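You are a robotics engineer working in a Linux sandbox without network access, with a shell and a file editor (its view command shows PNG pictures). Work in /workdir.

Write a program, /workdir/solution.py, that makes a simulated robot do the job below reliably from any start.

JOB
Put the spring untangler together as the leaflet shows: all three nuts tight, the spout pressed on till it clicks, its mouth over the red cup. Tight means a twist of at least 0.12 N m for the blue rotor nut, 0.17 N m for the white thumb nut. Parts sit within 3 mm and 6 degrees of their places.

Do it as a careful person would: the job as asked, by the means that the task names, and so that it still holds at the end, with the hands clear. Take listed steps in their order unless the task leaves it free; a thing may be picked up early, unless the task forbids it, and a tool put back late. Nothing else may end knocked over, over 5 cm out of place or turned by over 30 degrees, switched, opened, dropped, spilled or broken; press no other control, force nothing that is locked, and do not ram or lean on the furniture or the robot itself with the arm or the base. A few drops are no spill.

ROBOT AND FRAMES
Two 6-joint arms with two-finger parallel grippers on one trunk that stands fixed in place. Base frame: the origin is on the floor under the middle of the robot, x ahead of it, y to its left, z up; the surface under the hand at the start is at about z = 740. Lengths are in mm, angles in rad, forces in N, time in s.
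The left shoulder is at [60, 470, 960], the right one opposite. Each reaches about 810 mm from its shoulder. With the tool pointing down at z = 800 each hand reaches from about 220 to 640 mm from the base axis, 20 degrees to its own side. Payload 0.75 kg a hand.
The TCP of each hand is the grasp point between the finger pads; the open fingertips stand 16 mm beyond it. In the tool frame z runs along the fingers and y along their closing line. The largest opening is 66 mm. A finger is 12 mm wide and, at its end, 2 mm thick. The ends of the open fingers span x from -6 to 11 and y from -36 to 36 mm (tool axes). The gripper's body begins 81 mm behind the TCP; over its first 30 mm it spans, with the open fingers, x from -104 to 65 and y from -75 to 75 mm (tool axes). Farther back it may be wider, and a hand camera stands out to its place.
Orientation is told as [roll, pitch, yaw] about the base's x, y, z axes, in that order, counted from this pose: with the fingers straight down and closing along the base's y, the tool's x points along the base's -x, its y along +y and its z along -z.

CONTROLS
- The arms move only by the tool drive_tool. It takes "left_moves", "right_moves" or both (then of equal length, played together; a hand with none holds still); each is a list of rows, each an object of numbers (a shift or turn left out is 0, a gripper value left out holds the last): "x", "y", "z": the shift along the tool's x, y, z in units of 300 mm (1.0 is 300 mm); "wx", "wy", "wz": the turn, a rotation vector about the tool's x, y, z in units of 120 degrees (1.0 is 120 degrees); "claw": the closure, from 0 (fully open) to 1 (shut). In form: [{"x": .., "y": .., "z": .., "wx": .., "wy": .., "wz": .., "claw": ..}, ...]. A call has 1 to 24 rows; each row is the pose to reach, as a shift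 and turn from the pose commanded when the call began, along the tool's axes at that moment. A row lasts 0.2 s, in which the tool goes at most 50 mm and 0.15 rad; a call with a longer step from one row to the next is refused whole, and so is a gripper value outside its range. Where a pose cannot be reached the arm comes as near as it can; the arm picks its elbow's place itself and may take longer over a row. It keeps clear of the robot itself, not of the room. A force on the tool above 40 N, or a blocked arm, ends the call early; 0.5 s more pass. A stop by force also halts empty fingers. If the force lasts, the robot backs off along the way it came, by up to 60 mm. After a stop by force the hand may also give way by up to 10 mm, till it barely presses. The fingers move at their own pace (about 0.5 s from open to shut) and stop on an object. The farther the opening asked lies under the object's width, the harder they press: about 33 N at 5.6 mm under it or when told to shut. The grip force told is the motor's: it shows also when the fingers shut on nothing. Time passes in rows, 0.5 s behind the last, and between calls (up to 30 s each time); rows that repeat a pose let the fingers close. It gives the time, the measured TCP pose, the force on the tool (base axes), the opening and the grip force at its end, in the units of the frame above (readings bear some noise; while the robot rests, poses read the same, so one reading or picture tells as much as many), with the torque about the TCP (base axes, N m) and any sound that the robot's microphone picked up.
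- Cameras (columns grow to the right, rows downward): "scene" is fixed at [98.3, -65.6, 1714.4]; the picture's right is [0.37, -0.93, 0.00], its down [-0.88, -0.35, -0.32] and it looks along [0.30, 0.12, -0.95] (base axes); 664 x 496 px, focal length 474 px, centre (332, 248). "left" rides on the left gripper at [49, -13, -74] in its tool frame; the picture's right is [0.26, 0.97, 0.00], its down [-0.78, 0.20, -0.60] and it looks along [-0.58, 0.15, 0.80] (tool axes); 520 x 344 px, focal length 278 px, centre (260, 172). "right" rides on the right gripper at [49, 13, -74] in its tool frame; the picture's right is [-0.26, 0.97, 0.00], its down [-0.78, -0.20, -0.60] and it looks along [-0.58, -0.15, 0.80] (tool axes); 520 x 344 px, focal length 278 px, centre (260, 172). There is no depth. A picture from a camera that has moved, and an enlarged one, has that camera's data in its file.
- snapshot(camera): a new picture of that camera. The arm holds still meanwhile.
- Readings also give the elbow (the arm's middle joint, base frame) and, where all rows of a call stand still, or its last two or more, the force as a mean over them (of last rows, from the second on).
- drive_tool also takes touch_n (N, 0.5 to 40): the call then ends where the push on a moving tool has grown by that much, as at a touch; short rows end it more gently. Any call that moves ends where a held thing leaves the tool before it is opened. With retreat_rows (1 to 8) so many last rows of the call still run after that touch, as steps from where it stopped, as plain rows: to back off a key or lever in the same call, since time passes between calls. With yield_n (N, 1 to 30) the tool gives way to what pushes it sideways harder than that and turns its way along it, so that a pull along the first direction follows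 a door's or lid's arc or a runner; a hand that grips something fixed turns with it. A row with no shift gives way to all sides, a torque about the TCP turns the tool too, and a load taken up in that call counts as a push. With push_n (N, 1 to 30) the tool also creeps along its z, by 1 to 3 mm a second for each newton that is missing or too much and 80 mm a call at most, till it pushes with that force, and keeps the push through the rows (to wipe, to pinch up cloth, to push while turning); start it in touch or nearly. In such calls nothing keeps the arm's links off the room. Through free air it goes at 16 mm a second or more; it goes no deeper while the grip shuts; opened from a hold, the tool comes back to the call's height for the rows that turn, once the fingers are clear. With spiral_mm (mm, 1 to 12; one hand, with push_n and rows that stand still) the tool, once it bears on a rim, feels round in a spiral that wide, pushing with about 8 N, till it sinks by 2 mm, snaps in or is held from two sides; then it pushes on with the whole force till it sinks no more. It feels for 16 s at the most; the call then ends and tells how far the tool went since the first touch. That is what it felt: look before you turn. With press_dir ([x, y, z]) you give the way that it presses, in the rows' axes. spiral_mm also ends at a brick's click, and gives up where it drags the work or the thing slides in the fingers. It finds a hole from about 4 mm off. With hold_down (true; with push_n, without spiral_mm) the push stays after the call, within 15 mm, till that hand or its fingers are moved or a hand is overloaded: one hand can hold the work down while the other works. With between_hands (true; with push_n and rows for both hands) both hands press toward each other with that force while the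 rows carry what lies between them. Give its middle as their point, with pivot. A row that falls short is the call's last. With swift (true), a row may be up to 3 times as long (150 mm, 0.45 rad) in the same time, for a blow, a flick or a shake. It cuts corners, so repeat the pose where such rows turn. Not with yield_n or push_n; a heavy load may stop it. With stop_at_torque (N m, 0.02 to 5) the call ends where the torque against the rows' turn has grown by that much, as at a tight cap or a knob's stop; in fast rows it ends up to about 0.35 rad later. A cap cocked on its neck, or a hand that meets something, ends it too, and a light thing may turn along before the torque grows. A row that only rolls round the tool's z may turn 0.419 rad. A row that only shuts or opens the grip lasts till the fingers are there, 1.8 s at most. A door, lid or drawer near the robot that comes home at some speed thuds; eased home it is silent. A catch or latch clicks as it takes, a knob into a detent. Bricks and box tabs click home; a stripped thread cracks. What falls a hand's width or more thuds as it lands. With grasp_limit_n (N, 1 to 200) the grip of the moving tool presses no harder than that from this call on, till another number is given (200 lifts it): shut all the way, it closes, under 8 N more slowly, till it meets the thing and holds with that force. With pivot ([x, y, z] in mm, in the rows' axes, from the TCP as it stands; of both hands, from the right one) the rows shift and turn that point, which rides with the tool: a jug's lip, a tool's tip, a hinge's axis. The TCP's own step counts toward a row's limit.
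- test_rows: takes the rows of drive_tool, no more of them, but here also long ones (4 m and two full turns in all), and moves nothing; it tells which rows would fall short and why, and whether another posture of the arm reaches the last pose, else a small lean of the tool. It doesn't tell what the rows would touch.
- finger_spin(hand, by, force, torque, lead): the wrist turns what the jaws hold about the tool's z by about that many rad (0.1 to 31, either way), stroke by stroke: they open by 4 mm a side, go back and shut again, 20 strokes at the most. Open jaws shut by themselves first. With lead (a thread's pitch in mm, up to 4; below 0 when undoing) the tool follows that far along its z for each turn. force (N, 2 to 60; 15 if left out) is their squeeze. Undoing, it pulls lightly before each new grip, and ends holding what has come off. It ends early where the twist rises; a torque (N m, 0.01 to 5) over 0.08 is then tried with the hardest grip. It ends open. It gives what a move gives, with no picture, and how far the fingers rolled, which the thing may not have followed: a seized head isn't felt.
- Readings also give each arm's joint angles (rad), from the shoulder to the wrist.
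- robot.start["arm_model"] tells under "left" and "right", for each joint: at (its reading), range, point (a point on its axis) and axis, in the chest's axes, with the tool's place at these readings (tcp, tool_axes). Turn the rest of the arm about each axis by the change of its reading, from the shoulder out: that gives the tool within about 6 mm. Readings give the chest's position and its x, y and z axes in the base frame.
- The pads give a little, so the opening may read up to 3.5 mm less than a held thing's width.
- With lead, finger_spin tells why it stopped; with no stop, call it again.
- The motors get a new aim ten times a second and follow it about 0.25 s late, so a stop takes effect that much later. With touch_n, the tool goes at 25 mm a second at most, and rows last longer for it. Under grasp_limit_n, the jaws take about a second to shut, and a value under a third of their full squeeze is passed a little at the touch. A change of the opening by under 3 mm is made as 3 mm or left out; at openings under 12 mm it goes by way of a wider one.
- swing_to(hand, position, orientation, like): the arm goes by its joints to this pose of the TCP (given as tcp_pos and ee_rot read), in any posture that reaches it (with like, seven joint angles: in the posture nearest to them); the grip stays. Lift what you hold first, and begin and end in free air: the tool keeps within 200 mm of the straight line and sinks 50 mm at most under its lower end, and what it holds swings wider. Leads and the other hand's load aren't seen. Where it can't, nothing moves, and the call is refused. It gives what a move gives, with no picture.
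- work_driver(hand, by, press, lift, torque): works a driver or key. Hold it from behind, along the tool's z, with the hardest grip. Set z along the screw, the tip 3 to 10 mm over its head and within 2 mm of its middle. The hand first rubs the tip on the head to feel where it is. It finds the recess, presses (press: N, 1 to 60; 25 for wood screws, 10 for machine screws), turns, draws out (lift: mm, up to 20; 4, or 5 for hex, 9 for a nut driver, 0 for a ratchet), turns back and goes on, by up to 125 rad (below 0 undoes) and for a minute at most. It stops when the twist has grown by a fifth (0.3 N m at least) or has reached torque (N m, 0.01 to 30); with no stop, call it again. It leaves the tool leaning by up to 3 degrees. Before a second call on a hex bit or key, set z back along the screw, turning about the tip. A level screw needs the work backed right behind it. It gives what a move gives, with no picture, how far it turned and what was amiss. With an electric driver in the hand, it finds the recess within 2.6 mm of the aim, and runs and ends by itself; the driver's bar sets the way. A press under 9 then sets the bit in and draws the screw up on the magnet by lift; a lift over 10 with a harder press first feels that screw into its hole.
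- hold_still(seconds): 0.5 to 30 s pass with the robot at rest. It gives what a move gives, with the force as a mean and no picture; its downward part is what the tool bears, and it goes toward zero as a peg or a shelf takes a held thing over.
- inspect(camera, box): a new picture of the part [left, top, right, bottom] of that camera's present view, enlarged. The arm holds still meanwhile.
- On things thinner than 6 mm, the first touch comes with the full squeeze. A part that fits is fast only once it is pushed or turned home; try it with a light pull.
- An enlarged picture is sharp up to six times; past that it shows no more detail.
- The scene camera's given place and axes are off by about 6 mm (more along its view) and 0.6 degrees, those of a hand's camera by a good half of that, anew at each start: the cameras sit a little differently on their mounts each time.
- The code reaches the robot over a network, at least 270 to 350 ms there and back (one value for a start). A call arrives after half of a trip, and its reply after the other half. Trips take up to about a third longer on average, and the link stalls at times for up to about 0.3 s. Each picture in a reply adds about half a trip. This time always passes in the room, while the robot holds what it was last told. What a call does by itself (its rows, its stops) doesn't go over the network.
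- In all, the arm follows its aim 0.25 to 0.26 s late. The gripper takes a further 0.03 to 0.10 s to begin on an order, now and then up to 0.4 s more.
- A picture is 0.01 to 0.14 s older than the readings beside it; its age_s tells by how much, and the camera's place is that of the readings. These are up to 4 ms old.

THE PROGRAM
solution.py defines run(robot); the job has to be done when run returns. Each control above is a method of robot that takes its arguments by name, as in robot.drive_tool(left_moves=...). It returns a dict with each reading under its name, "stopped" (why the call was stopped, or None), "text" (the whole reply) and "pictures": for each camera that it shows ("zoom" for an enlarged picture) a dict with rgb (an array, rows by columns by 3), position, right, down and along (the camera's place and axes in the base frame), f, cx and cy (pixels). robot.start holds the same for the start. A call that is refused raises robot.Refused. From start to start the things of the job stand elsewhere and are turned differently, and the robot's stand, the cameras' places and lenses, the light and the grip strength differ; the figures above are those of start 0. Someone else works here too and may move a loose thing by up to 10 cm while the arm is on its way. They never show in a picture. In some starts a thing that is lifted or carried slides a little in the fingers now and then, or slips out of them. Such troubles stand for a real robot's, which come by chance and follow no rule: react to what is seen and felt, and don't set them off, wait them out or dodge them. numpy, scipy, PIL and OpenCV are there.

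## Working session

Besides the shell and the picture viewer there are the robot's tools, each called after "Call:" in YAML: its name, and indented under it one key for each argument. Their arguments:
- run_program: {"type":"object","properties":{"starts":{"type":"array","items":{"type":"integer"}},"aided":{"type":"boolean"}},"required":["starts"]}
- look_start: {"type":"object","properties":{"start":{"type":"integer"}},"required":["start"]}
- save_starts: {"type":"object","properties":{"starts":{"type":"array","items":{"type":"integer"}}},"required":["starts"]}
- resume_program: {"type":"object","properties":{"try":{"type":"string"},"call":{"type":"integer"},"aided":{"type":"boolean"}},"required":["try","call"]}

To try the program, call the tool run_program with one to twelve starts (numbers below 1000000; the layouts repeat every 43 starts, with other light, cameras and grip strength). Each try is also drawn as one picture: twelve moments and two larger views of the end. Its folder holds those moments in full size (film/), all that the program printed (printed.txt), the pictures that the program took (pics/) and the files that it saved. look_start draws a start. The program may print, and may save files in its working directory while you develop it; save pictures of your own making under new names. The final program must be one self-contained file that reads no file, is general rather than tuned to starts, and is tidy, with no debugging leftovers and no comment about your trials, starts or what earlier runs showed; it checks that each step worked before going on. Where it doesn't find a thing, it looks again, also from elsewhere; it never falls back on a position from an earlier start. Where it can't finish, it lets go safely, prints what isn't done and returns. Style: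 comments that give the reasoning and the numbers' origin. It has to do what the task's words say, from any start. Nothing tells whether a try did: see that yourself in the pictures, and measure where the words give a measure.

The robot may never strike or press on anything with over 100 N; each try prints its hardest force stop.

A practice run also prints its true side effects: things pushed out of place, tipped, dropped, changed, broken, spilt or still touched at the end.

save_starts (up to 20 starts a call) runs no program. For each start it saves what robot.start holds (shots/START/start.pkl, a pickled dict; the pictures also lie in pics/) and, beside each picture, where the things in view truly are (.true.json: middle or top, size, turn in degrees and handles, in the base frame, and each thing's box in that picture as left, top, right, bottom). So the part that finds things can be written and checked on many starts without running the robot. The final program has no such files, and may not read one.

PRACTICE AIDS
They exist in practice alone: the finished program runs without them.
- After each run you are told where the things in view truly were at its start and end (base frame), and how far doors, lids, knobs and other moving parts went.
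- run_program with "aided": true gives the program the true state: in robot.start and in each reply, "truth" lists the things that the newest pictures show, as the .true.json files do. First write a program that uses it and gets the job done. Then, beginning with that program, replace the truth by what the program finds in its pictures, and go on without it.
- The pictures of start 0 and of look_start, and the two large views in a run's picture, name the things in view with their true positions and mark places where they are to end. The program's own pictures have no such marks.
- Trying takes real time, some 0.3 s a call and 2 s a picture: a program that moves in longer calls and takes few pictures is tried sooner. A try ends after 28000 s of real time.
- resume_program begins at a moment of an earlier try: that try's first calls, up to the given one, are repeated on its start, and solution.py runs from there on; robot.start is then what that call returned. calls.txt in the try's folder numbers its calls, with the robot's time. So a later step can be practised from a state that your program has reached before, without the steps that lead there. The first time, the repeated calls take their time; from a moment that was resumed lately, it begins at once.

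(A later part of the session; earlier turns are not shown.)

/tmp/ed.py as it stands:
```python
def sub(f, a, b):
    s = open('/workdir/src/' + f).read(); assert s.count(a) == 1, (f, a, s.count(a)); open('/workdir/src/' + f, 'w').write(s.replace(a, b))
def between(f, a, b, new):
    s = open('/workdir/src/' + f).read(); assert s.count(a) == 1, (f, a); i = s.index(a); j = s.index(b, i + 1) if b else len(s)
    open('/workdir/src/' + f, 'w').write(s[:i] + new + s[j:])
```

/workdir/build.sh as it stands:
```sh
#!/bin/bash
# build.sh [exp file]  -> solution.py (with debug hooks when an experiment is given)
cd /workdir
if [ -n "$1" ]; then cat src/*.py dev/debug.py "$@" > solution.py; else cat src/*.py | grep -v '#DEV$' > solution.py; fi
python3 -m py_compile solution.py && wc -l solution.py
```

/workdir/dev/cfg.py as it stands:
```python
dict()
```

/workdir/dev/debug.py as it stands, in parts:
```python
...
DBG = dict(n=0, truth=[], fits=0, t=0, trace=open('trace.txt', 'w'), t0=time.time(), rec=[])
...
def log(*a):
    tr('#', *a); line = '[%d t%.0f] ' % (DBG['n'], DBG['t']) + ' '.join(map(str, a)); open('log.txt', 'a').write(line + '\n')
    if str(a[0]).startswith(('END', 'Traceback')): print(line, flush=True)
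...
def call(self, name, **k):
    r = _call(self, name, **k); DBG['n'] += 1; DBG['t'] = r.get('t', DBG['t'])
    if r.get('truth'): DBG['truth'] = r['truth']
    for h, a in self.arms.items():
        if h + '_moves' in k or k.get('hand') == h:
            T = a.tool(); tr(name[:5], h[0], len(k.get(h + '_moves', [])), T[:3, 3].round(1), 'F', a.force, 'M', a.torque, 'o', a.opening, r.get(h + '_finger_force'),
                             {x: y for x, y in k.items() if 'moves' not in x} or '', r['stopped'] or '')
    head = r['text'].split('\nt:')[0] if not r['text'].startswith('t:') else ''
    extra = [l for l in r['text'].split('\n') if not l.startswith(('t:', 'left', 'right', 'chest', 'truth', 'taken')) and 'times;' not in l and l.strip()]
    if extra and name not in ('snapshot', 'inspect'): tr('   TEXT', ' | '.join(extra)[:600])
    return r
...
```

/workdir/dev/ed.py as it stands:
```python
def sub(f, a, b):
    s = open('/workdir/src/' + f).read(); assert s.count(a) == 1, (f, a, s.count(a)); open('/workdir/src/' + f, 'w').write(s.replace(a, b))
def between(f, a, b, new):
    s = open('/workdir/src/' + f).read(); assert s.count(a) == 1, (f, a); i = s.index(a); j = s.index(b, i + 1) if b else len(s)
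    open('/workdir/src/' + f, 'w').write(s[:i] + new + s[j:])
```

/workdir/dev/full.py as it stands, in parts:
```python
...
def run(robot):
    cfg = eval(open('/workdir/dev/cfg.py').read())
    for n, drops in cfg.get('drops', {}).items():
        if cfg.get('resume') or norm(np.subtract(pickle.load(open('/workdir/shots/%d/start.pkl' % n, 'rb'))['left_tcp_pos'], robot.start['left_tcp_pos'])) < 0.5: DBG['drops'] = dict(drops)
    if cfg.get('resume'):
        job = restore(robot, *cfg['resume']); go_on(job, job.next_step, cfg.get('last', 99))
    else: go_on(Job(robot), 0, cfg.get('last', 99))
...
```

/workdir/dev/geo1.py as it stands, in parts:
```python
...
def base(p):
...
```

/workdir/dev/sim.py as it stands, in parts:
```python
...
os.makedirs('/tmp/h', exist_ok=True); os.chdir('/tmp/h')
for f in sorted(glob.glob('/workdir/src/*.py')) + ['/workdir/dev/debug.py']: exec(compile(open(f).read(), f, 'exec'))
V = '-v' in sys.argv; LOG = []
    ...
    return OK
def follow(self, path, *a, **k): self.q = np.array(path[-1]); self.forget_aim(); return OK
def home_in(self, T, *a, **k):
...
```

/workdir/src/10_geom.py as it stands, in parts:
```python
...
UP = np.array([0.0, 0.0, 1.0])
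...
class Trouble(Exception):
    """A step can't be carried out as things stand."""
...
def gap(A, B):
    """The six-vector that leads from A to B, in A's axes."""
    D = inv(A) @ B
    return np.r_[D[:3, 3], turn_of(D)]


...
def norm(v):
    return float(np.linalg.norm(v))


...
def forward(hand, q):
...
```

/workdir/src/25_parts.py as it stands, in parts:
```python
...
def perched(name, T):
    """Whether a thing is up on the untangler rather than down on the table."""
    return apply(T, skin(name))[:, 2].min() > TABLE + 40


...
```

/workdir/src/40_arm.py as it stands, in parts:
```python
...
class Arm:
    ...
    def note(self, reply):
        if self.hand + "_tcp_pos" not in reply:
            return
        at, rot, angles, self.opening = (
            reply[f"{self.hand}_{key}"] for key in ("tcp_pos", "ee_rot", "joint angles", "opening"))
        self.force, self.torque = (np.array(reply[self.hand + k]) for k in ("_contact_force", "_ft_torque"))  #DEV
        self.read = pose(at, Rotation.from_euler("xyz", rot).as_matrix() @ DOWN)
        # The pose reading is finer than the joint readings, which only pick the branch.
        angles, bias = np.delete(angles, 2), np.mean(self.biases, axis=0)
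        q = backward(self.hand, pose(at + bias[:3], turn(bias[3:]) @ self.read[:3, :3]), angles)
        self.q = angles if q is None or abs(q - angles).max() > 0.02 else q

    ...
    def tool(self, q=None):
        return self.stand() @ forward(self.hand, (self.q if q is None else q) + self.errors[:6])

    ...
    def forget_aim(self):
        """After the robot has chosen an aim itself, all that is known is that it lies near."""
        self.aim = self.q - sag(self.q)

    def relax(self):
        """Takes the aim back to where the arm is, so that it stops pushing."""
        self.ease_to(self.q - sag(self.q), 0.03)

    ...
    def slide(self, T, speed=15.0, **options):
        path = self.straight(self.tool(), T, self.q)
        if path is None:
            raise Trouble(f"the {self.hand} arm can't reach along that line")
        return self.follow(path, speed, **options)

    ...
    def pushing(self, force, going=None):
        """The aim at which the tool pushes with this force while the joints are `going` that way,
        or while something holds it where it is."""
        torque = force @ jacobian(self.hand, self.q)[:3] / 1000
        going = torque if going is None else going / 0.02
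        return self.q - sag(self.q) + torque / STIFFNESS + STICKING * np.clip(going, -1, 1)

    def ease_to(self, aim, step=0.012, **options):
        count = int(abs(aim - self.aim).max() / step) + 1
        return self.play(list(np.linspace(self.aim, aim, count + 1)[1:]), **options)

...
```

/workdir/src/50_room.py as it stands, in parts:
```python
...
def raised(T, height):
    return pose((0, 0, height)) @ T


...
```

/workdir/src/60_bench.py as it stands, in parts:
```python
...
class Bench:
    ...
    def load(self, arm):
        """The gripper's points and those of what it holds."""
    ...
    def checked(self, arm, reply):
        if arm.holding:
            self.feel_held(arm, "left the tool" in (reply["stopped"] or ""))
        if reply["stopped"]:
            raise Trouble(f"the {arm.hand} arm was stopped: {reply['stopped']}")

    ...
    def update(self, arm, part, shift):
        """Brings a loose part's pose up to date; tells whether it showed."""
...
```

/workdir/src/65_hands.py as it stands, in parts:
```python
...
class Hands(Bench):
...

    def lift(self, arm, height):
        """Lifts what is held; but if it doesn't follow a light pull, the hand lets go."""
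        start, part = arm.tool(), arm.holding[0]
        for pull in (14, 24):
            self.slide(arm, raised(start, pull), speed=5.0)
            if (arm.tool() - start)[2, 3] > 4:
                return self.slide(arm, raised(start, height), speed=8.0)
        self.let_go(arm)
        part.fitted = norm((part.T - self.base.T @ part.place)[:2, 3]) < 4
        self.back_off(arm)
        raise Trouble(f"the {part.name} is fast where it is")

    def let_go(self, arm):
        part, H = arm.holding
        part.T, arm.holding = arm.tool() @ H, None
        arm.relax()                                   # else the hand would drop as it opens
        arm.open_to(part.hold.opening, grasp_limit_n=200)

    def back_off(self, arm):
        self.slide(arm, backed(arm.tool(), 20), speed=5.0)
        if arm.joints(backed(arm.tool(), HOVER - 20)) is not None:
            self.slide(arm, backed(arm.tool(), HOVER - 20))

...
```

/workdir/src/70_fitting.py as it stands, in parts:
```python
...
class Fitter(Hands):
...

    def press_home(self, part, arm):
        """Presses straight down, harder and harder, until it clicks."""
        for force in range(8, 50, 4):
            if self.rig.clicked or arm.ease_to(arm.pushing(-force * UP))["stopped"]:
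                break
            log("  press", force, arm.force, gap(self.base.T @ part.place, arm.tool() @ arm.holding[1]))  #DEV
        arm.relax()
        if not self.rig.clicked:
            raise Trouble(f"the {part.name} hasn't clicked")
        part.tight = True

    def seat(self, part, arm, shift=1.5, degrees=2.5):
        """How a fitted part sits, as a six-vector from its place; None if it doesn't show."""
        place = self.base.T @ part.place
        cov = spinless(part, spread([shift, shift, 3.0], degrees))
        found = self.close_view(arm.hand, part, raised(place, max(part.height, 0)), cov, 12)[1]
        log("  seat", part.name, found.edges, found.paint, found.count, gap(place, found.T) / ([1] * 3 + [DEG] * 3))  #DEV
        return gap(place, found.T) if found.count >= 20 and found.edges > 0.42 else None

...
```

```bash
cd /workdir && for d in runs/03[2-8]_start*; do l=$(grep "  press " $d/log.txt | tail -1 | cut -c1-120); p=$(grep "peck" $d/log.txt | awk -F'[][]' '{print $0}' | tail -3 | head -0); echo "$(basename $d) $l"; done; grep -h -o "heard:.*" runs/03[2-8]*/trace.txt | cut -c1-100 | sort | uniq -c | sort -rn | head -20; grep -n "^898\|^897\|^899" runs/038_start94/calls.txt | cut -c1-400
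```

```text
032_start20 [1185 t1917]   press 8 [-3.5  1.7 12.5] [ 1.38 -0.23  1.16  0.   -0.02 -0.  ]
032_start21 
032_start22 [950 t1612]   press 24 [ 3.2  2.4 33.5] [ 0.64  0.17  1.4  -0.02  0.   -0.  ]
032_start23 [1017 t1736]   press 12 [ 2.4 -4.2 18.9] [-0.51  0.8   0.36  0.03  0.03 -0.03]
032_start24 [1030 t1846]   press 24 [ 0.5 -1.5 24.9] [ 0.46 -0.81  0.4  -0.   -0.   -0.01]
032_start25 [963 t1609]   press 24 [ 5.1 -4.5 22.3] [-1.15  0.98  0.47  0.03  0.01 -0.01]
032_start26 [866 t1548]   press 20 [ 5.6 -4.4 25.2] [ 1.49  0.66  1.93  0.03 -0.02  0.  ]
032_start27 [841 t1439]   press 12 [ 6.1 -5.7 15.5] [-1.07 -0.01  1.69 -0.02 -0.01 -0.  ]
032_start28 [859 t1586]   press 16 [ 1.7 -1.5 22.9] [-1.61  0.37  0.52 -0.01  0.03 -0.01]
032_start29 [954 t1598]   press 12 [ 0.7  0.7 19.7] [ 0.37 -0.21  0.94  0.   -0.    0.  ]
032_start30 
032_start31 [909 t1647]   press 8 [-3.1  3.   9. ] [-1.28  0.79  0.99  0.02  0.03 -0.  ]
037_start102 [873 t1524]   press 20 [ 0.4  1.1 18.6] [ 0.89  0.3   0.82 -0.   -0.02 -0.  ]
037_start110 [1233 t2196]   press 20 [ 3.  -2.4 28.3] [ 0.79 -0.01  1.07  0.   -0.01 -0.  ]
037_start21 [861 t1490]   press 12 [ 1.4  0.5 16.8] [-1.21  0.06  1.7  -0.    0.02  0.  ]
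037_start30 [875 t1498]   press 12 [ 2.  -1.6 14.5] [ 0.2  -0.65  0.57 -0.01 -0.01  0.  ]
037_start49 [908 t1693]   press 16 [ 4.6 -7.8 21.3] [ 2.43 -0.53  0.4  -0.02 -0.05 -0.03]
037_start52 [849 t1426]   press 12 [ 0.1 -2.5 15. ] [-1.41  2.92 -0.21  0.03  0.03 -0.01]
037_start53 [1077 t1926]   press 12 [-5.3 -6.7 16. ] [-1.25  0.61  1.8  -0.   -0.01  0.  ]
037_start63 [869 t1564]   press 16 [ 1.2 -1.  19.5] [ 1.16  0.91 -0.7   0.01 -0.   -0.01]
037_start65 [1597 t2466]   press 8 [ 3.8  3.1 12.9] [ 0.93  0.18  2.6  -0.01 -0.01 -0.01]
037_start69 [846 t1454]   press 8 [-2.7  3.1 14.8] [ 0.5  -0.34  1.25  0.01 -0.01 -0.01]
037_start72 [1221 t2088]   press 12 [ 1.1  1.2 17.2] [-0.15 -0.91  1.58 -0.02  0.02 -0.  ]
037_start94 
038_start101 [930 t1726]   press 24 [ 1.9 -4.4 22.9] [-2.17  1.14  1.46  0.03  0.01  0.  ]
038_start102 [933 t1581]   press 16 [ 4.7  5.  18.1] [ 1.85  0.13  1.18 -0.01 -0.02 -0.01]
038_start103 [835 t1555]   press 16 [ 0.9  0.5 27.3] [-0.38  0.68 -0.5   0.02  0.01  0.02]
038_start108 [1061 t1856]   press 16 [ 4.2  4.1 26.4] [-0.02  0.11  2.43 -0.02  0.01 -0.  ]
038_start11 [929 t1729]   press 16 [-0.9  2.2 17.4] [-0.95 -1.4   0.53 -0.04  0.01  0.02]
038_start110 [1426 t2486]   press 24 [-0.1  0.4 34.6] [ 0.65  0.05  1.21 -0.   -0.01  0.  ]
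038_start22 [973 t1683]   press 20 [ 3.9  2.9 25.6] [ 0.91  0.17  1.8  -0.01 -0.01 -0.  ]
038_start3 [1021 t1785]   press 16 [ 5.6 -5.  16.6] [-1.09  0.33  0.95 -0.01  0.   -0.  ]
038_start50 [828 t1510]   press 16 [ 0.4 -0.2 18.6] [ 0.58 -0.66  0.17  0.01 -0.01 -0.  ]
038_start65 [1155 t1902]   press 8 [-3.3 -3.9 11.8] [ 0.86 -0.16  2.67 -0.01 -0.02 -0.  ]
038_start87 [912 t1600]   press 12 [ 0.4 -0.5 15.9] [ 0.92 -0.61 -0.15 -0.    0.   -0.01]
038_start94 [897 t1584]   press 32 [ 3.8 -6.3 32. ] [ 3.47 -0.54  0.2  -0.04 -0.06 -0.04]
     31 heard: snap
      2 heard: thud, thud | stops so far: 5, the hardest at 43 N
      1 heard: thud | stopped in row 10 (left hand): the held thing left the tool; the commanded pose is now
      1 heard: snap | stops so far: 1, the hardest at 41 N
897:897 1584.2 s drive_tool
898:898 1585.5 s drive_tool
899:899 1586.6 s drive_tool
```

```bash
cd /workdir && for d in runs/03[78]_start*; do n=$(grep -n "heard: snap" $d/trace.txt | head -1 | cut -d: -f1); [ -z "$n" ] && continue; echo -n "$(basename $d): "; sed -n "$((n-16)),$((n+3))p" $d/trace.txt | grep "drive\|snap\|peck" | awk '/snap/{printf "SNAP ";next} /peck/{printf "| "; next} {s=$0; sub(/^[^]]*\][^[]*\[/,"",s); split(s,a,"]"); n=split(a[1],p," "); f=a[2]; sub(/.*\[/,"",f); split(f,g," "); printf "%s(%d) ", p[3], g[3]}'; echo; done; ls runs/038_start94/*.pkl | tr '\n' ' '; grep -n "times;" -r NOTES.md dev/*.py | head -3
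```

```text
037_start102: 939.8(0) 938.9(3) 935.7(1) 932.6(1) 931.1(1) 929.7(1) | 927.1(7) 927.(13) 927.(15) 926.1(18) SNAP 926.1(-10) 926.1(-10) 
037_start110: 933.2(3) 928.2(1) | 927.7(12) 927.6(19) 927.6(21) 926.4(28) SNAP 926.4(1) 
037_start21: 939.6(0) 935.5(0) 935.5(0) 939.2(0) 939.5(0) 938.3(3) 934.7(1) 932.9(0) 931.5(2) 927.6(1) | 926.5(12) 925.6(16) SNAP 925.6(-1) 925.6(0) 
037_start30: 942.(0) 939.5(-2) 944.3(-3) 940.9(-1) 940.8(0) 938.1(0) 937.4(1) 934.9(1) 930.1(0) | 928.(9) 927.1(14) SNAP 927.(-6) 927.(-5) 
037_start49: 936.9(0) 938.7(0) 937.3(0) 936.9(4) 931.(0) 927.6(1) | 926.5(13) 926.1(18) 925.1(21) SNAP 925.4(0) 925.4(0) 
037_start52: 940.6(0) 941.8(0) 943.8(0) 944.2(0) 945.1(0) 942.7(0) 940.5(0) 938.9(2) 936.5(3) 931.2(0) | 929.6(9) 928.3(15) SNAP 928.6(0) 928.6(0) 
037_start53: 937.9(-1) 938.8(0) 940.7(0) 938.5(0) 938.(0) 935.(0) 931.7(0) 929.5(2) | 928.4(11) 927.3(16) SNAP 927.3(0) 927.3(0) 
037_start63: 942.8(0) 943.3(0) 940.5(0) 939.9(3) 937.4(2) 936.7(2) 933.6(1) 928.6(0) | 927.6(12) 927.5(17) 926.8(19) SNAP 926.7(0) 926.7(1) 
037_start65: 934.7(0) 938.7(0) 936.(0) 935.(0) 936.6(0) 939.4(0) 939.6(2) 936.5(1) 936.4(4) 935.2(2) 931.3(0) 926.(8) | 925.1(12) SNAP 925.1(0) 925.1(0) 
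037_start69: 1102.1(3) 953.7(3) 938.8(1) 937.3(1) 933.2(0) 932.5(1) 926.4(9) | 925.4(14) SNAP 925.6(2) 925.7(1) 
037_start72: 945.6(0) 939.6(2) 940.2(0) 944.5(0) 942.6(2) 938.8(1) 938.4(4) 933.2(1) 931.8(2) 930.7(6) | 928.4(12) 927.6(17) SNAP 927.4(0) 927.4(0) 
038_start101: 938.1(0) 937.6(3) 933.9(1) 929.(3) | 928.5(16) 928.4(18) 928.2(19) 927.8(22) 927.1(22) SNAP 927.4(1) 927.4(1) 
038_start102: 936.9(3) 939.8(0) 941.(0) 940.4(2) 934.6(0) 930.2(1) | 928.(10) 927.9(17) 926.9(18) SNAP 926.9(0) 926.9(0) 
038_start103: 942.1(0) 942.3(0) 941.9(0) 941.3(1) 937.4(2) 937.(4) 932.4(2) 930.(1) | 927.7(11) 927.4(21) 926.5(27) SNAP 926.8(1) 926.9(0) 
038_start108: 938.(0) 937.1(1) 940.1(-2) 939.4(0) 938.1(5) 932.7(0) 928.8(3) | 928.4(16) 928.3(19) 927.2(26) SNAP 927.2(-3) 927.2(-2) 
038_start11: 937.(3) 939.4(0) 939.4(0) 937.4(0) 935.5(1) 933.(1) 927.(9) | 926.8(14) 926.7(18) 925.6(17) SNAP 925.7(0) 925.7(0) 
038_start110: 937.5(0) 935.3(0) 931.9(0) 926.1(1) | 925.(14) 924.9(19) 924.9(22) 924.8(25) 923.9(34) SNAP 924.(0) 924.1(0) 
038_start22: 938.1(0) 936.7(2) 931.6(0) 929.7(1) 929.4(5) 928.8(6) | 928.2(16) 928.2(18) 928.1(23) 927.2(25) SNAP 927.2(0) 927.2(0) 
038_start3: 940.5(0) 940.9(0) 942.4(0) 942.(0) 941.5(2) 939.4(1) 935.5(1) 929.7(0) | 929.1(12) 928.9(15) 928.(16) SNAP 928.2(0) 928.2(0) 
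038_start50: 937.9(2) 942.9(-3) 941.9(1) 938.8(2) 933.(-1) 929.8(0) | 928.6(10) 927.6(18) 926.9(18) SNAP 927.3(0) 927.3(-3) 
038_start65: 937.1(0) 939.9(0) 940.8(0) 940.5(0) 940.4(0) 940.1(3) 938.5(2) 934.(0) 933.(1) 928.6(3) | 927.(11) SNAP 927.(0) 927.(0) 
038_start87: 938.9(0) 937.9(0) 939.8(0) 940.8(0) 941.3(0) 941.3(0) 940.1(1) 935.4(0) 933.(0) 929.4(0) | 926.6(10) 925.8(15) SNAP 925.7(0) 925.7(0) 
runs/038_start94/homes.pkl runs/038_start94/moves.pkl runs/038_start94/state_0.pkl runs/038_start94/state_175.pkl runs/038_start94/state_308.pkl runs/038_start94/state_348.pkl runs/038_start94/state_497.pkl runs/038_start94/state_531.pkl runs/038_start94/state_577.pkl runs/038_start94/state_649.pkl runs/038_start94/state_764.pkl runs/038_start94/state_790.pkl runs/038_start94/state_834.pkl runs/038_start94/state_86.pkl dev/debug.py:23:    extra = [l for l in r['text'].split('\n') if not l.startswith(('t:', 'left', 'right', 'chest', 'truth', 'taken')) and 'times;' not in l and l.strip()]
```

```bash
cd /workdir && cat > /tmp/lifts.py <<'EOF'
import glob, pickle, re, numpy as np
exec(open('/workdir/src/10_geom.py').read())
rows = []
for d in sorted(glob.glob('/workdir/runs/03[2-8]_start*')):
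    try: M = pickle.load(open(d + '/moves.pkl', 'rb'))
    except Exception: continue
    F = {}
    for l in open(d + '/trace.txt'):
        m = re.match(r'\[(\d+)\] drive \w \d+ \[(.*?)\] F \[(.*?)\].* o ([\d.]+)', l)
        if m: F[int(m[1])] = (np.array(m[3].split(), float), float(m[4]))
    prev = -5; k = 0
    for n, hand, q0, aim0, path, aim, q, stopped, f1, f3 in M:
        if f3 != 'lift': continue
        k = k + 1 if n == prev + 1 else 0; prev = n
        if k == 0: z0 = forward(hand, q0)[:3, 3]
        goal = forward(hand, path[-1])[2, 3] - z0[2]
        rows.append((d[-12:], n, k, goal, forward(hand, q)[2, 3] - z0[2], norm((forward(hand, q)[:3, 3] - z0)[:2]), F[n][0][2], F[n][1]))
for g in (14, 24, 40):
    R = [r for r in rows if abs(r[3] - g) < 4.5 or g == 40 and r[3] > 29]
    A = np.array([r[4:7] for r in R]); print(g, len(R), 'rise', np.percentile(A[:, 0], [0, 1, 5, 50, 100]).round(1), 'Fz', np.percentile(A[:, 2], [0, 1, 5, 50, 100]).round(1))
    for r in sorted(R, key=lambda r: r[6])[:7]: print('    ', r[0], r[1], r[2], np.round(r[3:], 1))
    if g == 14:
        for r in sorted(R, key=lambda r: r[4])[:7]: print('   low', r[0], r[1], r[2], np.round(r[3:], 1))
EOF
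python3 /tmp/lifts.py
```

```text
14 533 rise [ 0.5  3.6  5.9 10.3 15.4] Fz [-19.9  -7.4  -6.6  -5.3  -3.2]
     /038_start94 938 0 [ 14.    4.    5.3 -19.9  14.2]
     /038_start94 930 0 [ 13.9   1.2   6.1 -14.7  13.9]
     /038_start94 901 0 [ 14.    0.5   5.9 -12.7  14.1]
     038_start101 176 0 [14.   6.1  1.9 -8.  23.6]
     038_start102 575 0 [14.   4.   1.5 -7.5 24. ]
     038_start110 373 0 [14.   9.8  0.8 -7.4 13.7]
     /037_start69 500 0 [14.  12.   2.  -7.3 23.9]
   low /032_start25 480 0 [14.   0.5  4.  -6.2 23.5]
   low /038_start94 901 0 [ 14.    0.5   5.9 -12.7  14.1]
   low /038_start94 930 0 [ 13.9   1.2   6.1 -14.7  13.9]
   low /037_start94 894 0 [14.   2.7  3.8 -5.7 47.2]
   low 038_start101 948 0 [14.   3.2  3.4 -5.  55.2]
   low /032_start24 586 0 [14.   3.6  3.  -6.7 23.4]
   low /037_start65 1089 0 [14.   3.7  1.6 -5.4  2.8]
24 10 rise [ 3.5  3.7  4.3 13.7 18.2] Fz [-21.8 -21.7 -21.5  -5.2  -4.2]
     /038_start94 939 1 [ 23.9  10.5   5.5 -21.8  14.2]
     /038_start94 931 1 [ 23.9   5.3   7.1 -21.2  13.9]
     /038_start94 902 1 [ 23.9   3.5   9.7 -16.1  14.1]
     /032_start25 481 1 [24.  12.6  2.3 -6.5 23.5]
     /032_start24 587 1 [24.  11.3  4.5 -5.6 23.4]
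     /038_start65 817 1 [23.9 15.7  3.1 -4.9 23.4]
     038_start110 818 1 [24.  18.2  2.4 -4.8 24.1]
40 532 rise [14.9 27.3 31.5 36.3 41.3] Fz [-24.   -6.9  -6.4  -5.2   1.8]
     /038_start94 932 2 [ 39.9  16.2   6.7 -24.   14.1]
     /038_start94 940 2 [ 31.9  14.9   5.  -19.9  14.2]
     /037_start52 510 1 [40.2 37.8  1.2 -7.4 23.2]
     038_start108 646 1 [40.4 37.5  4.2 -7.  23.6]
     s/038_start3 208 1 [40.  37.   2.3 -7.  23.3]
     /032_start22 853 1 [39.4 35.1  2.8 -6.9 47.3]
     /038_start50 468 1 [40.  31.2  3.7 -6.9 23.1]
```

```bash
cd /workdir && cat > /tmp/e.py <<'EOF'
import sys; sys.path.insert(0, '/workdir/dev')
from ed import *
sub('40_arm.py', '''        self.force, self.torque = (np.array(reply[self.hand + k]) for k in ("_contact_force", "_ft_torque"))  #DEV
''', '''        self.force = np.array(reply[self.hand + "_contact_force"])
        self.torque = np.array(reply[self.hand + "_ft_torque"])  #DEV
''')
between('65_hands.py', '    def lift(self, arm, height):', '    def let_go(self, arm):', '''    def comes_along(self, arm, height):
        """Lifts what is held, unless a light pull shows it to be fast on the untangler. A loose
        part weighs next to nothing and the joints' friction reads as about 5 N, whereas 20 N
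        would begin to lift the whole base."""
        start, rise = arm.tool(), 0.0
        on_top = perched(arm.holding[0].name, start @ arm.holding[1])
        for pull in (14, 24, height):
            if pull == 24 and rise > 4:
                continue
            self.slide(arm, raised(start, pull), speed=8.0 if pull == height else 5.0)
            rise = (arm.tool() - start)[2, 3]
            if on_top and arm.force[2] < -11 and rise < pull / 2 or pull > 14 and rise < 4:
                self.slide(arm, raised(arm.tool(), -rise), speed=5.0)
                return False
        return True

    def lift(self, arm, height):
        """Lifts what is held, or lets go of it if it is fast."""
        part, H = arm.holding
        in_place = norm((arm.tool() @ H - self.base.T @ part.place)[:2, 3]) < 8
        if not self.comes_along(arm, height):
            self.let_go(arm)
            part.fitted, part.tight = in_place, in_place and part.name == "spout"
            self.back_off(arm)
            raise Trouble(f"the {part.name} is fast where it is")

''')
between('70_fitting.py', '    def press_home(self, part, arm):', '    def seat(self', '''    def press_home(self, part, arm):
        """Presses straight down, harder and harder, until it clicks. All aims are reckoned from
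        the first posture, so that the wrist resists being bent aside."""
        for force, aim in [(force, arm.pushing(-force * UP)) for force in range(8, 54, 4)]:
            if DBG.get('old'): aim = arm.pushing(-force * UP)  #DEV
            if self.rig.clicked or arm.ease_to(aim)["stopped"]:
                break
            log("  press", force, arm.force, gap(self.base.T @ part.place, arm.tool() @ arm.holding[1]))  #DEV
        arm.relax()
        # A click may go unheard, but only a part that has clicked withstands a pull.
        if not self.rig.clicked and self.comes_along(arm, 32):
            raise Trouble(f"the {part.name} hasn't clicked")
        part.tight = True

''')
s = open('/workdir/dev/full.py').read()
s = s.replace("    if cfg.get('resume'):\n        job", "    DBG.update(cfg.get('dbg', {}))\n    if cfg.get('resume'):\n        job")
open('/workdir/dev/full.py', 'w').write(s)
s = open('/workdir/dev/debug.py').read()
s = s.replace("    if r.get('truth'): DBG['truth'] = r['truth']\n", "    if r.get('truth'): DBG['truth'] = r['truth']\n    if DBG.get('raw'): open('raw.txt', 'a').write('[%d] %s\\n%s\\n' % (DBG['n'], [k for k in r if not k.startswith(('left', 'right'))], r['text']))\n")
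open('/workdir/dev/debug.py', 'w').write(s)
EOF
python3 /tmp/e.py && echo "dict(resume=('038_start94', 834), dbg=dict(old=True, raw=True))" > dev/cfg.py && ./build.sh dev/full.py && sed -i 's/^def follow(self, path, \*a, \*\*k): self.q = /def follow(self, path, *a, **k): self.force = np.zeros(3); self.q = /' dev/sim.py && grep -n "^def follow" dev/sim.py | cut -c1-150
```

```text
3037 solution.py
15:def follow(self, path, *a, **k): self.force = np.zeros(3); self.q = np.array(path[-1]); self.forget_aim(); return OK
```

Call:
resume_program:
  try: "038_start94"
  call: 834

```text
start 94: the program ran to its end; ended at 1674 s after 117 calls; force stops 0; side effects: none; picture: runs/039_start94/film.png
truly, at the start (base frame, mm): untangler base middle [468.0, 113.0, 823.0], turned 87.0 degrees; orange rotor middle [239.0, 152.0, 748.0], turned 90.0 degrees; clear drum middle [518.0, 300.0, 775.0], turned -96.0 degrees; black drum lid middle [362.0, 296.0, 751.0], turned 169.0 degrees; red catch cup middle [295.0, -141.0, 764.0], turned -56.0 degrees; yellow funnel middle [511.0, -147.0, 778.0], turned 130.0 degrees; blue rotor nut middle [275.0, -11.0, 747.0], turned 7.0 degrees; white thumb nut middle [363.0, -102.0, 747.0], turned 64.0 degrees; white thumb nut middle [349.0, 183.0, 747.0], turned 176.0 degrees; grey outlet spout middle [334.0, 97.0, 749.0], turned 91.0 degrees; peg board middle [524.0, -104.0, 759.0], turned -90.0 degrees; brass thumb nut middle [413.0, -233.0, 747.0], turned -90.0 degrees; red spacer middle [473.0, -235.0, 750.0], turned -90.0 degrees; return spring middle [530.0, -235.0, 762.0], turned -90.0 degrees; ram bar middle [350.0, -290.0, 747.0], turned -90.0 degrees; brass thumb nut middle [413.0, -293.0, 747.0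], turned -90.0 degrees
truly, at the end (base frame, mm): untangler base middle [408.0, 153.0, 823.0], turned 103.0 degrees; orange rotor middle [415.0, 120.0, 829.0], turned 178.0 degrees; clear drum middle [414.0, 121.0, 847.0], turned 171.0 degrees; black drum lid middle [415.0, 120.0, 893.0], turned 103.0 degrees; red catch cup middle [394.0, 209.0, 836.0], turned 1.0 degrees; yellow funnel middle [419.0, 102.0, 913.0], turned -142.0 degrees; blue rotor nut middle [415.0, 120.0, 844.0], turned 157.0 degrees; white thumb nut middle [466.0, 132.0, 897.0], turned 138.0 degrees; white thumb nut middle [365.0, 108.0, 897.0], turned -134.0 degrees; grey outlet spout middle [402.0, 174.0, 907.0], turned 102.0 degrees; black ball knob middle [280.0, -440.0, 753.0], turned -90.0 degrees; steel lever middle [280.0, -293.0, 754.0], turned 180.0 degrees; brass die middle [350.0, -440.0, 751.0], turned -90.0 degrees; ram bar middle [350.0, -290.0, 747.0], turned -90.0 degrees; brass thumb nut middle [413.0, -293.0, 747.0], turned -90.0 degrees; blue bridge middle [332.0, -610.0, 765.0], turned -90.0 degrees
[951 t1674] END at step 14 of 14
```

```bash
cd /workdir && grep "peck\|press \|seat\|STEP" runs/039_start94/log.txt | cut -c1-150; grep -B3 -A3 "heard" runs/039_start94/raw.txt | cut -c1-250 | head -20; grep -A22 "^\[890\]" runs/039_start94/raw.txt | cut -c1-200 | head -40
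```

```text
[834 t0] STEP 11 press the spout on
[892 t1578]   peck 0 [ 0.37  0.8   3.05  0.09 -0.1  -0.36]
[893 t1580]   press 8 [ 1.2 -2.5  9.7] [ 0.82  1.14  1.12  0.   -0.01 -0.01]
[900 t1588]   seat spout 0.7954076232882158 1.0 79 [ 0.4   1.35  0.28  0.9  -1.12 -0.59]
[900 t1588] STEP 12 put the funnel in its socket
[935 t1645]   peck 0 [ 1.14 -0.21  0.15 -0.41 -0.82 -0.11]
[941 t1652]   seat funnel 0.8493163395558715 0.9642857313156128 296 [ 0.32  0.1  -0.02 -0.26  0.02 -0.  ]
[941 t1652] STEP 13 look the work over
[943 t1652]   seat cup 0.9254877919226787 0.8597152829170227 199 [-0.12 -0.09  0.18  0.09 -0.17 -0.  ]
[945 t1652]   seat spout 0.8525369438589137 0.9975876212120056 108 [ 0.66  1.32  0.63  0.86  0.23 -1.2 ]
[946 t1652]   seat funnel 0.0 0.0 0 [0. 0. 0. 0. 0. 0.]
[950 t1667]   seat funnel 0.9360201147322355 0.9351630806922913 195 [ 0.04  0.28 -0.18 -0.15 -0.25  0.  ]
chest axes: [[1.0, 0.0, 0.0001], [0.0, 1.0, 0.0], [-0.0001, 0.0, 1.0]]
[892] ['stopped', 'text', '1.57 times; it has an f, cx and cy of its own', 'pictures']
1.57 times; it has an f, cx and cy of its own
[893] ['stopped', 'text', 't', 'chest position', 'chest axes', 'heard', 'pictures']
t: 1579.8
left_tcp_pos: [408.5, 147.4, 924.9]
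left_ee_rot: [0.035, -0.192, -1.399]
--
left joints allow a turn about the tool's z of: [2.269, -3.665]
chest position: [0.0, -0.1, 959.9]
chest axes: [[1.0, 0.0, 0.0], [0.0, 1.0, 0.0002], [0.0, -0.0002, 1.0]]
heard: snap
[894] ['stopped', 'text', 't', 'chest position', 'chest axes', 'pictures']
t: 1580.9
left_tcp_pos: [408.5, 147.2, 924.9]
[890] ['stopped', 'text', 't', 'chest position', 'chest axes', 'pictures']
t: 1576.0
left_tcp_pos: [408.1, 147.8, 929.7]
left_ee_rot: [0.023, -0.187, -1.391]
left_contact_force: [-2.2, 2.7, 0.5]
left_ft_torque: [-0.02, 0.03, 0.0]
left_opening: 14.1
left_finger_force: 32.8
left_joint angles: [0.703, 0.347, 0.0, 1.548, 0.113, 1.089, -0.73]
left_elbow: [181.0, 368.1, 1222.0]
right_tcp_pos: [253.2, -396.4, 1101.6]
right_ee_rot: [-0.008, -0.037, 0.033]
right_contact_force: [1.2, 0.6, 0.4]
right_ft_torque: [0.01, -0.09, -0.02]
right_opening: 34.7
right_finger_force: 0.0
right_joint angles: [0.382, -0.513, 0.0, 1.915, -0.019, 1.71, 0.346]
right_elbow: [-27.9, -506.0, 1251.1]
left joints allow a turn about the tool's z of: [2.269, -3.665]
chest position: [0.0, 0.1, 959.9]
chest axes: [[1.0, 0.0, 0.0], [0.0, 1.0, 0.0], [0.0, 0.0, 1.0]]
[891] ['stopped', 'text', 't', 'chest position', 'chest axes', 'pictures']
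t: 1577.6
```

```bash
cd /workdir && python3 - <<'EOF'
s = open('/workdir/dev/debug.py').read()
s = s.replace("    if r.get('truth'): DBG['truth'] = r['truth']\n", "    if r.get('truth'): DBG['truth'] = r['truth']\n    if DBG.get('deaf'): self.clicked = False\n", 1)
open('/workdir/dev/debug.py', 'w').write(s)
EOF
echo "dict(resume=('038_start94', 834), dbg=dict(deaf=True))" > dev/cfg.py && ./build.sh dev/full.py
```

```text
3038 solution.py
```

Call:
resume_program:
  try: "038_start94"
  call: 834

```text
start 94: the program ran to its end; ended at 1859 s after 224 calls; force stops 0; side effects: none; picture: runs/040_start94/film.png
truly, at the start (base frame, mm): untangler base middle [468.0, 113.0, 823.0], turned 87.0 degrees; orange rotor middle [239.0, 152.0, 748.0], turned 90.0 degrees; clear drum middle [518.0, 300.0, 775.0], turned -96.0 degrees; black drum lid middle [362.0, 296.0, 751.0], turned 169.0 degrees; red catch cup middle [295.0, -141.0, 764.0], turned -56.0 degrees; yellow funnel middle [511.0, -147.0, 778.0], turned 130.0 degrees; blue rotor nut middle [275.0, -11.0, 747.0], turned 7.0 degrees; white thumb nut middle [363.0, -102.0, 747.0], turned 64.0 degrees; white thumb nut middle [349.0, 183.0, 747.0], turned 176.0 degrees; grey outlet spout middle [334.0, 97.0, 749.0], turned 91.0 degrees; peg board middle [524.0, -104.0, 759.0], turned -90.0 degrees; brass thumb nut middle [413.0, -233.0, 747.0], turned -90.0 degrees; red spacer middle [473.0, -235.0, 750.0], turned -90.0 degrees; return spring middle [530.0, -235.0, 762.0], turned -90.0 degrees; ram bar middle [350.0, -290.0, 747.0], turned -90.0 degrees; brass thumb nut middle [413.0, -293.0, 747.0], turned -90.0 degrees
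truly, at the end (base frame, mm): untangler base middle [389.0, 182.0, 823.0], turned 108.0 degrees; orange rotor middle [400.0, 150.0, 829.0], turned -178.0 degrees; clear drum middle [399.0, 151.0, 847.0], turned 176.0 degrees; black drum lid middle [399.0, 150.0, 893.0], turned 108.0 degrees; red catch cup middle [372.0, 237.0, 836.0], turned 3.0 degrees; yellow funnel middle [405.0, 133.0, 913.0], turned -137.0 degrees; blue rotor nut middle [400.0, 150.0, 844.0], turned 162.0 degrees; white thumb nut middle [449.0, 166.0, 897.0], turned 142.0 degrees; white thumb nut middle [350.0, 134.0, 897.0], turned -129.0 degrees; grey outlet spout middle [382.0, 203.0, 907.0], turned 108.0 degrees; black ball knob middle [280.0, -440.0, 753.0], turned -90.0 degrees; steel lever middle [280.0, -293.0, 754.0], turned 180.0 degrees; brass die middle [350.0, -440.0, 751.0], turned -90.0 degrees; ram bar middle [350.0, -290.0, 747.0], turned -90.0 degrees; brass thumb nut middle [413.0, -293.0, 747.0], turned -90.0 degrees; blue bridge middle [332.0, -610.0, 765.0], turned -90.0 degrees
[1058 t1859] END at step 14 of 14
```

```bash
cd /workdir && cut -c1-150 runs/040_start94/log.txt; n=$(grep -m1 "press 8" runs/040_start94/log.txt | awk -F'[[ ]' '{print $2}'); awk -F'[][]' -v n=$n '$2>=n-2 && $2<=n+24' runs/040_start94/trace.txt | grep -v "#   press" | cut -c1-190
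```

```text
[834 t0] STEP 11 press the spout on
[849 t1516]   passing the spout to the left hand
[885 t1569]   peck 0 [ 0.42  1.08  2.97  0.36 -0.57  0.05]
[886 t1572]   press 8 [ 1.4 -1.9 11.9] [ 1.15  1.11  1.25  0.01 -0.01  0.  ]
[887 t1573]   press 12 [-0.8 -1.  16.3] [ 1.36  0.96  1.12  0.01 -0.02 -0.  ]
[888 t1574]   press 16 [ 1.  -2.3 18.9] [ 1.46  0.94  1.12  0.01 -0.02 -0.  ]
[889 t1575]   press 20 [ 2.9 -4.6 24.3] [ 1.79  0.63  1.09 -0.   -0.03 -0.01]
[890 t1576]   press 24 [ 5.4 -7.1 28.6] [ 1.92  0.54  0.98 -0.01 -0.03 -0.01]
[891 t1577]   press 28 [ 7.2 -9.2 28.8] [ 2.09  0.52  0.98 -0.01 -0.03 -0.01]
[892 t1578]   press 32 [ 7.9 -9.5 31.1] [ 2.43  0.36  0.66 -0.02 -0.04 -0.02]
[893 t1579]   press 36 [  9.1 -12.4  35.7] [ 3.24  0.2  -0.55 -0.02 -0.04 -0.02]
[894 t1580]   press 40 [ 0.9 -1.7  4.1] [ 2.71  0.54 -0.75 -0.02 -0.04 -0.02]
[895 t1582]   press 44 [-3.   0.7  5.7] [ 2.79  0.51 -0.76 -0.01 -0.04 -0.02]
[896 t1583]   press 48 [ 3.7 -5.2 13.8] [ 2.88  0.49 -0.76 -0.01 -0.04 -0.02]
[897 t1584]   press 52 [ 3.9 -5.  16.2] [ 3.09  0.28 -0.78 -0.02 -0.05 -0.02]
[900 t1589]   the left arm was stopped: stopped in row 5 (left hand): the arm was blocked; the commanded pose is now the measured one
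[907 t1600]   the spout is fast where it is
[938 t1657]   the spout is fast where it is
[967 t1703]   the spout is fast where it is
[1002 t1766]   the spout is fast where it is
[1014 t1783]   seat spout 0.750485555467684 1.0 51 [ 0.12  0.32 -0.31  0.1  -0.58 -0.96]
[1014 t1783] STEP 12 put the funnel in its socket
[1042 t1834]   peck 0 [ 1.28 -1.18 -1.04 -0.1  -0.11 -0.07]
[1048 t1841]   seat funnel 0.8660624798210669 0.9652032256126404 296 [ 0.66  0.12 -0.23 -0.23  0.09  0.  ]
[1048 t1841] STEP 13 look the work over
[1050 t1841]   seat cup 0.9303300268092559 0.8452180624008179 199 [ 0.06 -0.06  0.06  0.19 -0.16 -0.  ]
[1052 t1841]   seat spout 0.8456045006712007 1.0 98 [ 0.58  1.44  0.1   0.89  0.3  -0.46]
[1053 t1841]   seat funnel 0.0 0.0 0 [0. 0. 0. 0. 0. 0.]
[1057 t1854]   seat funnel 0.8499817729581001 1.0 188 [ 0.09  0.84 -0.35  0.25  0.33 -0.  ]
[1058 t1859] END at step 14 of 14
[884] drive l 4 [408.3 140.8 927.3] F [ 6.6 -6.3  0.2] M [ 0.16  0.24 -0.05] o 14.1 33.2  
[885]    fit spout left f431 e0.90 p0.74 a0.63 n49 [0.12 0.49 0.36] [ 0.22 -0.64  0.1 ] [407.98 140.45 893.53] 0.1s
[885] #   peck 0 [ 0.42  1.08  2.97  0.36 -0.57  0.05]
[886] drive l 4 [408.2 141.4 925.6] F [ 1.4 -1.9 11.9] M [-0.19  0.1   0.05] o 14.1 33.2  
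[886]    TEXT heard: snap
[887] drive l 1 [408.3 141.4 925.5] F [-0.8 -1.  16.3] M [-0.26  0.06  0.11] o 14.1 33.0  
[888] drive l 1 [408.3 141.5 925.5] F [ 1.  -2.3 18.9] M [-0.21  0.07  0.07] o 14.1 33.0  
[889] drive l 1 [408.2 141.6 925.5] F [ 2.9 -4.6 24.3] M [-0.13  0.19  0.05] o 14.1 32.9  
[890] drive l 1 [408.2 141.6 925.4] F [ 5.4 -7.1 28.6] M [-0.12 -0.08  0.06] o 14.1 32.9  
[891] drive l 1 [408.1 141.8 925.4] F [ 7.2 -9.2 28.8] M [-0.18 -0.01  0.12] o 14.1 32.9  
[892] drive l 1 [408.  141.9 925. ] F [ 7.9 -9.5 31.1] M [-0.19  0.06  0.07] o 14.1 33.3  
[893] drive l 1 [408.  142.5 923.8] F [  9.1 -12.4  35.7] M [-0.29  0.15  0.14] o 14.1 33.1  
[894] drive l 1 [407.8 141.9 923.6] F [ 0.9 -1.7  4.1] M [-0.06  0.38  0.01] o 14.1 32.6  
[895] drive l 1 [407.9 141.9 923.6] F [-3.   0.7  5.7] M [-0.34 -0.11  0.14] o 14.1 33.0  
[896] drive l 1 [407.9 142.  923.6] F [ 3.7 -5.2 13.8] M [-0.17  0.39  0.1 ] o 14.1 32.8  
[897] drive l 1 [407.8 142.  923.6] F [ 3.9 -5.  16.2] M [-0.09  0.63  0.06] o 14.1 32.9  
[898] drive l 4 [412.  129.8 932.4] F [  5.8  -4.7 -19.3] M [ 0.31  0.17 -0.05] o 14.1 32.8  
[899] drive l 5 [417.6 122.6 946.5] F [ 13.2 -11.5 -24. ] M [ 0.06 -0.02 -0.05] o 14.1 32.8  
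[900] drive l 5 [413.7 125.9 940.2] F [-1.2  2.4 -9.7] M [-0.03  0.05  0.02] o 14.1 32.8  stopped in row 5 (left hand): the arm was blocked; the commanded pose is now the measured one
[900]    TEXT stops so far: 1 | stopped in row 5 (left hand): the arm was blocked; the commanded pose is now the measured one
[900] #   the left arm was stopped: stopped in row 5 (left hand): the arm was blocked; the commanded pose is now the measured one
[901] drive l 1 [413.4 126.3 939.4] F [-1.7  1.3 -9.7] M [-0.02  0.04  0.02] o 14.1 32.9  
[901]    TEXT stops so far: 1
[902] drive l 5 [410.3 128.8 939.8] F [ -0.8   1.2 -16.4] M [-0.09 -0.18 -0.01] o 14.1 32.9  
[902]    TEXT stops so far: 1
[903] drive l 3 [412.  128.  941.2] F [  1.7  -1.  -11.7] M [0.09 0.14 0.  ] o 14.1 33.2  
[903]    TEXT stops so far: 1
[904] drive l 1 [411.4 128.7 939.3] F [ 0.6 -0.2 -8.8] M [0.04 0.09 0.  ] o 14.1 33.1  
[904]    TEXT stops so far: 1
[905] drive l 2 [412.7 127.  942.4] F [ 2.6 -2.5 -3.7] M [ 0.09  0.12 -0.03] o 29.0 0.0 {'grasp_limit_n': 200} 
[905]    TEXT stops so far: 1
[906] drive l 6 [412.2 127.4 970.4] F [ 0.8 -1.3 -4.2] M [-0.06 -0.17  0.01] o 29.0 0.0  
[906]    TEXT stops so far: 1
[907] drive l 5 [ 409.9  132.8 1013.1] F [ 1.3 -0.4 -4.1] M [-0.07 -0.14  0.03] o 29.0 0.0  
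[907]    TEXT stops so far: 1
[907] #   the spout is fast where it is
[908] drive l 15 [ 248.6  401.5 1102.2] F [ 4.1 -1.   4. ] M [-0.01 -0.16  0.02] o 29.0 0.0  
[908]    TEXT stops so far: 1
[909]    fit base scene f1817 e0.70 p0.72 a0.65 n1515 [ 3.46 -3.1  -0.55] [-0.25  0.13  1.96] [417.11 121.05 739.68] 0.2s
[910]    fit spout scene f4071 e0.24 p1.00 a0.15 n149 [ 1.03  1.3  -2.43] [-1.95 -2.03 -2.75] [410.82 129.38 904.7 ] 0.2s
```

```bash
cd /workdir && cat > /tmp/e.py <<'EOF'
import sys; sys.path.insert(0, '/workdir/dev')
from ed import *
between('65_hands.py', '    def comes_along(self, arm, height):', '    def let_go(self, arm):', '''    def is_fast(self, arm):
        """Pulls straight up, a little harder each time. A loose part weighs next to nothing, so it
        follows while only the joints' friction of about 5 N shows; 20 N would lift the base."""
        start = arm.tool()
        for aim in [arm.pushing(force * UP) for force in np.arange(2, 20, 2.5)]:
            self.checked(arm, arm.ease_to(aim))
            log("  pull", arm.force, (arm.tool() - start)[:3, 3])  #DEV
            if arm.force[2] < -11:
                break
            if (arm.tool() - start)[2, 3] > 6:
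                return False
        arm.relax()
        return True

    def lift(self, arm, height):
        """Lifts what is held, or lets go of it if it is fast on the untangler."""
        (part, H), start = arm.holding, arm.tool()
        if perched(part.name, start @ H) and self.is_fast(arm):
            self.let_go(arm)
            part.fitted = norm((part.T - self.base.T @ part.place)[:2, 3]) < 20
            part.tight = part.fitted and part.name == "spout"
            self.back_off(arm)
            raise Trouble(f"the {part.name} is fast where it is")
        self.slide(arm, raised(start, 14), speed=5.0)
        self.slide(arm, raised(start, height), speed=8.0)

''')
between('70_fitting.py', '    def press_home(self, part, arm):', '    def seat(self', '''    def press_home(self, part, arm):
        """Presses straight down, harder and harder, until it clicks. All aims are reckoned from
        the first posture, so that the wrist resists being bent aside."""
        for aim in [arm.pushing(-force * UP) for force in range(8, 54, 4)]:
            before = arm.force[2]
            if self.rig.clicked or arm.ease_to(aim)["stopped"]:
                break
            log("  press", arm.force, gap(self.base.T @ part.place, arm.tool() @ arm.holding[1]))  #DEV
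            if arm.force[2] < before - 15:            # at its limit, the robot has dropped the aim
                arm.forget_aim()
                break
        arm.relax()
        # A click may go unheard, but only a part that has clicked withstands a pull.
        if not self.rig.clicked and not self.is_fast(arm):
            raise Trouble(f"the {part.name} hasn't clicked")
        part.tight = True

''')
EOF
python3 /tmp/e.py && ./build.sh dev/full.py
```

```text
3041 solution.py
```

Call:
resume_program:
  try: "038_start94"
  call: 834

```text
start 94: the program ran to its end; ended at 1686 s after 129 calls; force stops 1, the hardest at 40 N; side effects: none; picture: runs/041_start94/film.png
truly, at the start (base frame, mm): untangler base middle [468.0, 113.0, 823.0], turned 87.0 degrees; orange rotor middle [239.0, 152.0, 748.0], turned 90.0 degrees; clear drum middle [518.0, 300.0, 775.0], turned -96.0 degrees; black drum lid middle [362.0, 296.0, 751.0], turned 169.0 degrees; red catch cup middle [295.0, -141.0, 764.0], turned -56.0 degrees; yellow funnel middle [511.0, -147.0, 778.0], turned 130.0 degrees; blue rotor nut middle [275.0, -11.0, 747.0], turned 7.0 degrees; white thumb nut middle [363.0, -102.0, 747.0], turned 64.0 degrees; white thumb nut middle [349.0, 183.0, 747.0], turned 176.0 degrees; grey outlet spout middle [334.0, 97.0, 749.0], turned 91.0 degrees; peg board middle [524.0, -104.0, 759.0], turned -90.0 degrees; brass thumb nut middle [413.0, -233.0, 747.0], turned -90.0 degrees; red spacer middle [473.0, -235.0, 750.0], turned -90.0 degrees; return spring middle [530.0, -235.0, 762.0], turned -90.0 degrees; ram bar middle [350.0, -290.0, 747.0], turned -90.0 degrees; brass thumb nut middle [413.0, -293.0, 747.0], turned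 -90.0 degrees
truly, at the end (base frame, mm): untangler base middle [408.0, 153.0, 823.0], turned 103.0 degrees; orange rotor middle [415.0, 120.0, 829.0], turned 178.0 degrees; clear drum middle [414.0, 121.0, 847.0], turned 171.0 degrees; black drum lid middle [415.0, 120.0, 893.0], turned 103.0 degrees; red catch cup middle [394.0, 209.0, 836.0], turned 1.0 degrees; yellow funnel middle [419.0, 102.0, 913.0], turned -140.0 degrees; blue rotor nut middle [415.0, 120.0, 844.0], turned 157.0 degrees; white thumb nut middle [466.0, 132.0, 897.0], turned 138.0 degrees; white thumb nut middle [365.0, 108.0, 897.0], turned -134.0 degrees; grey outlet spout middle [402.0, 174.0, 907.0], turned 103.0 degrees; black ball knob middle [280.0, -440.0, 753.0], turned -90.0 degrees; steel lever middle [280.0, -293.0, 754.0], turned 180.0 degrees; brass die middle [350.0, -440.0, 751.0], turned -90.0 degrees; ram bar middle [350.0, -290.0, 747.0], turned -90.0 degrees; brass thumb nut middle [413.0, -293.0, 747.0], turned -90.0 degrees; blue bridge middle [332.0, -610.0, 765.0], turned -90.0 degrees
[963 t1686] END at step 14 of 14
```

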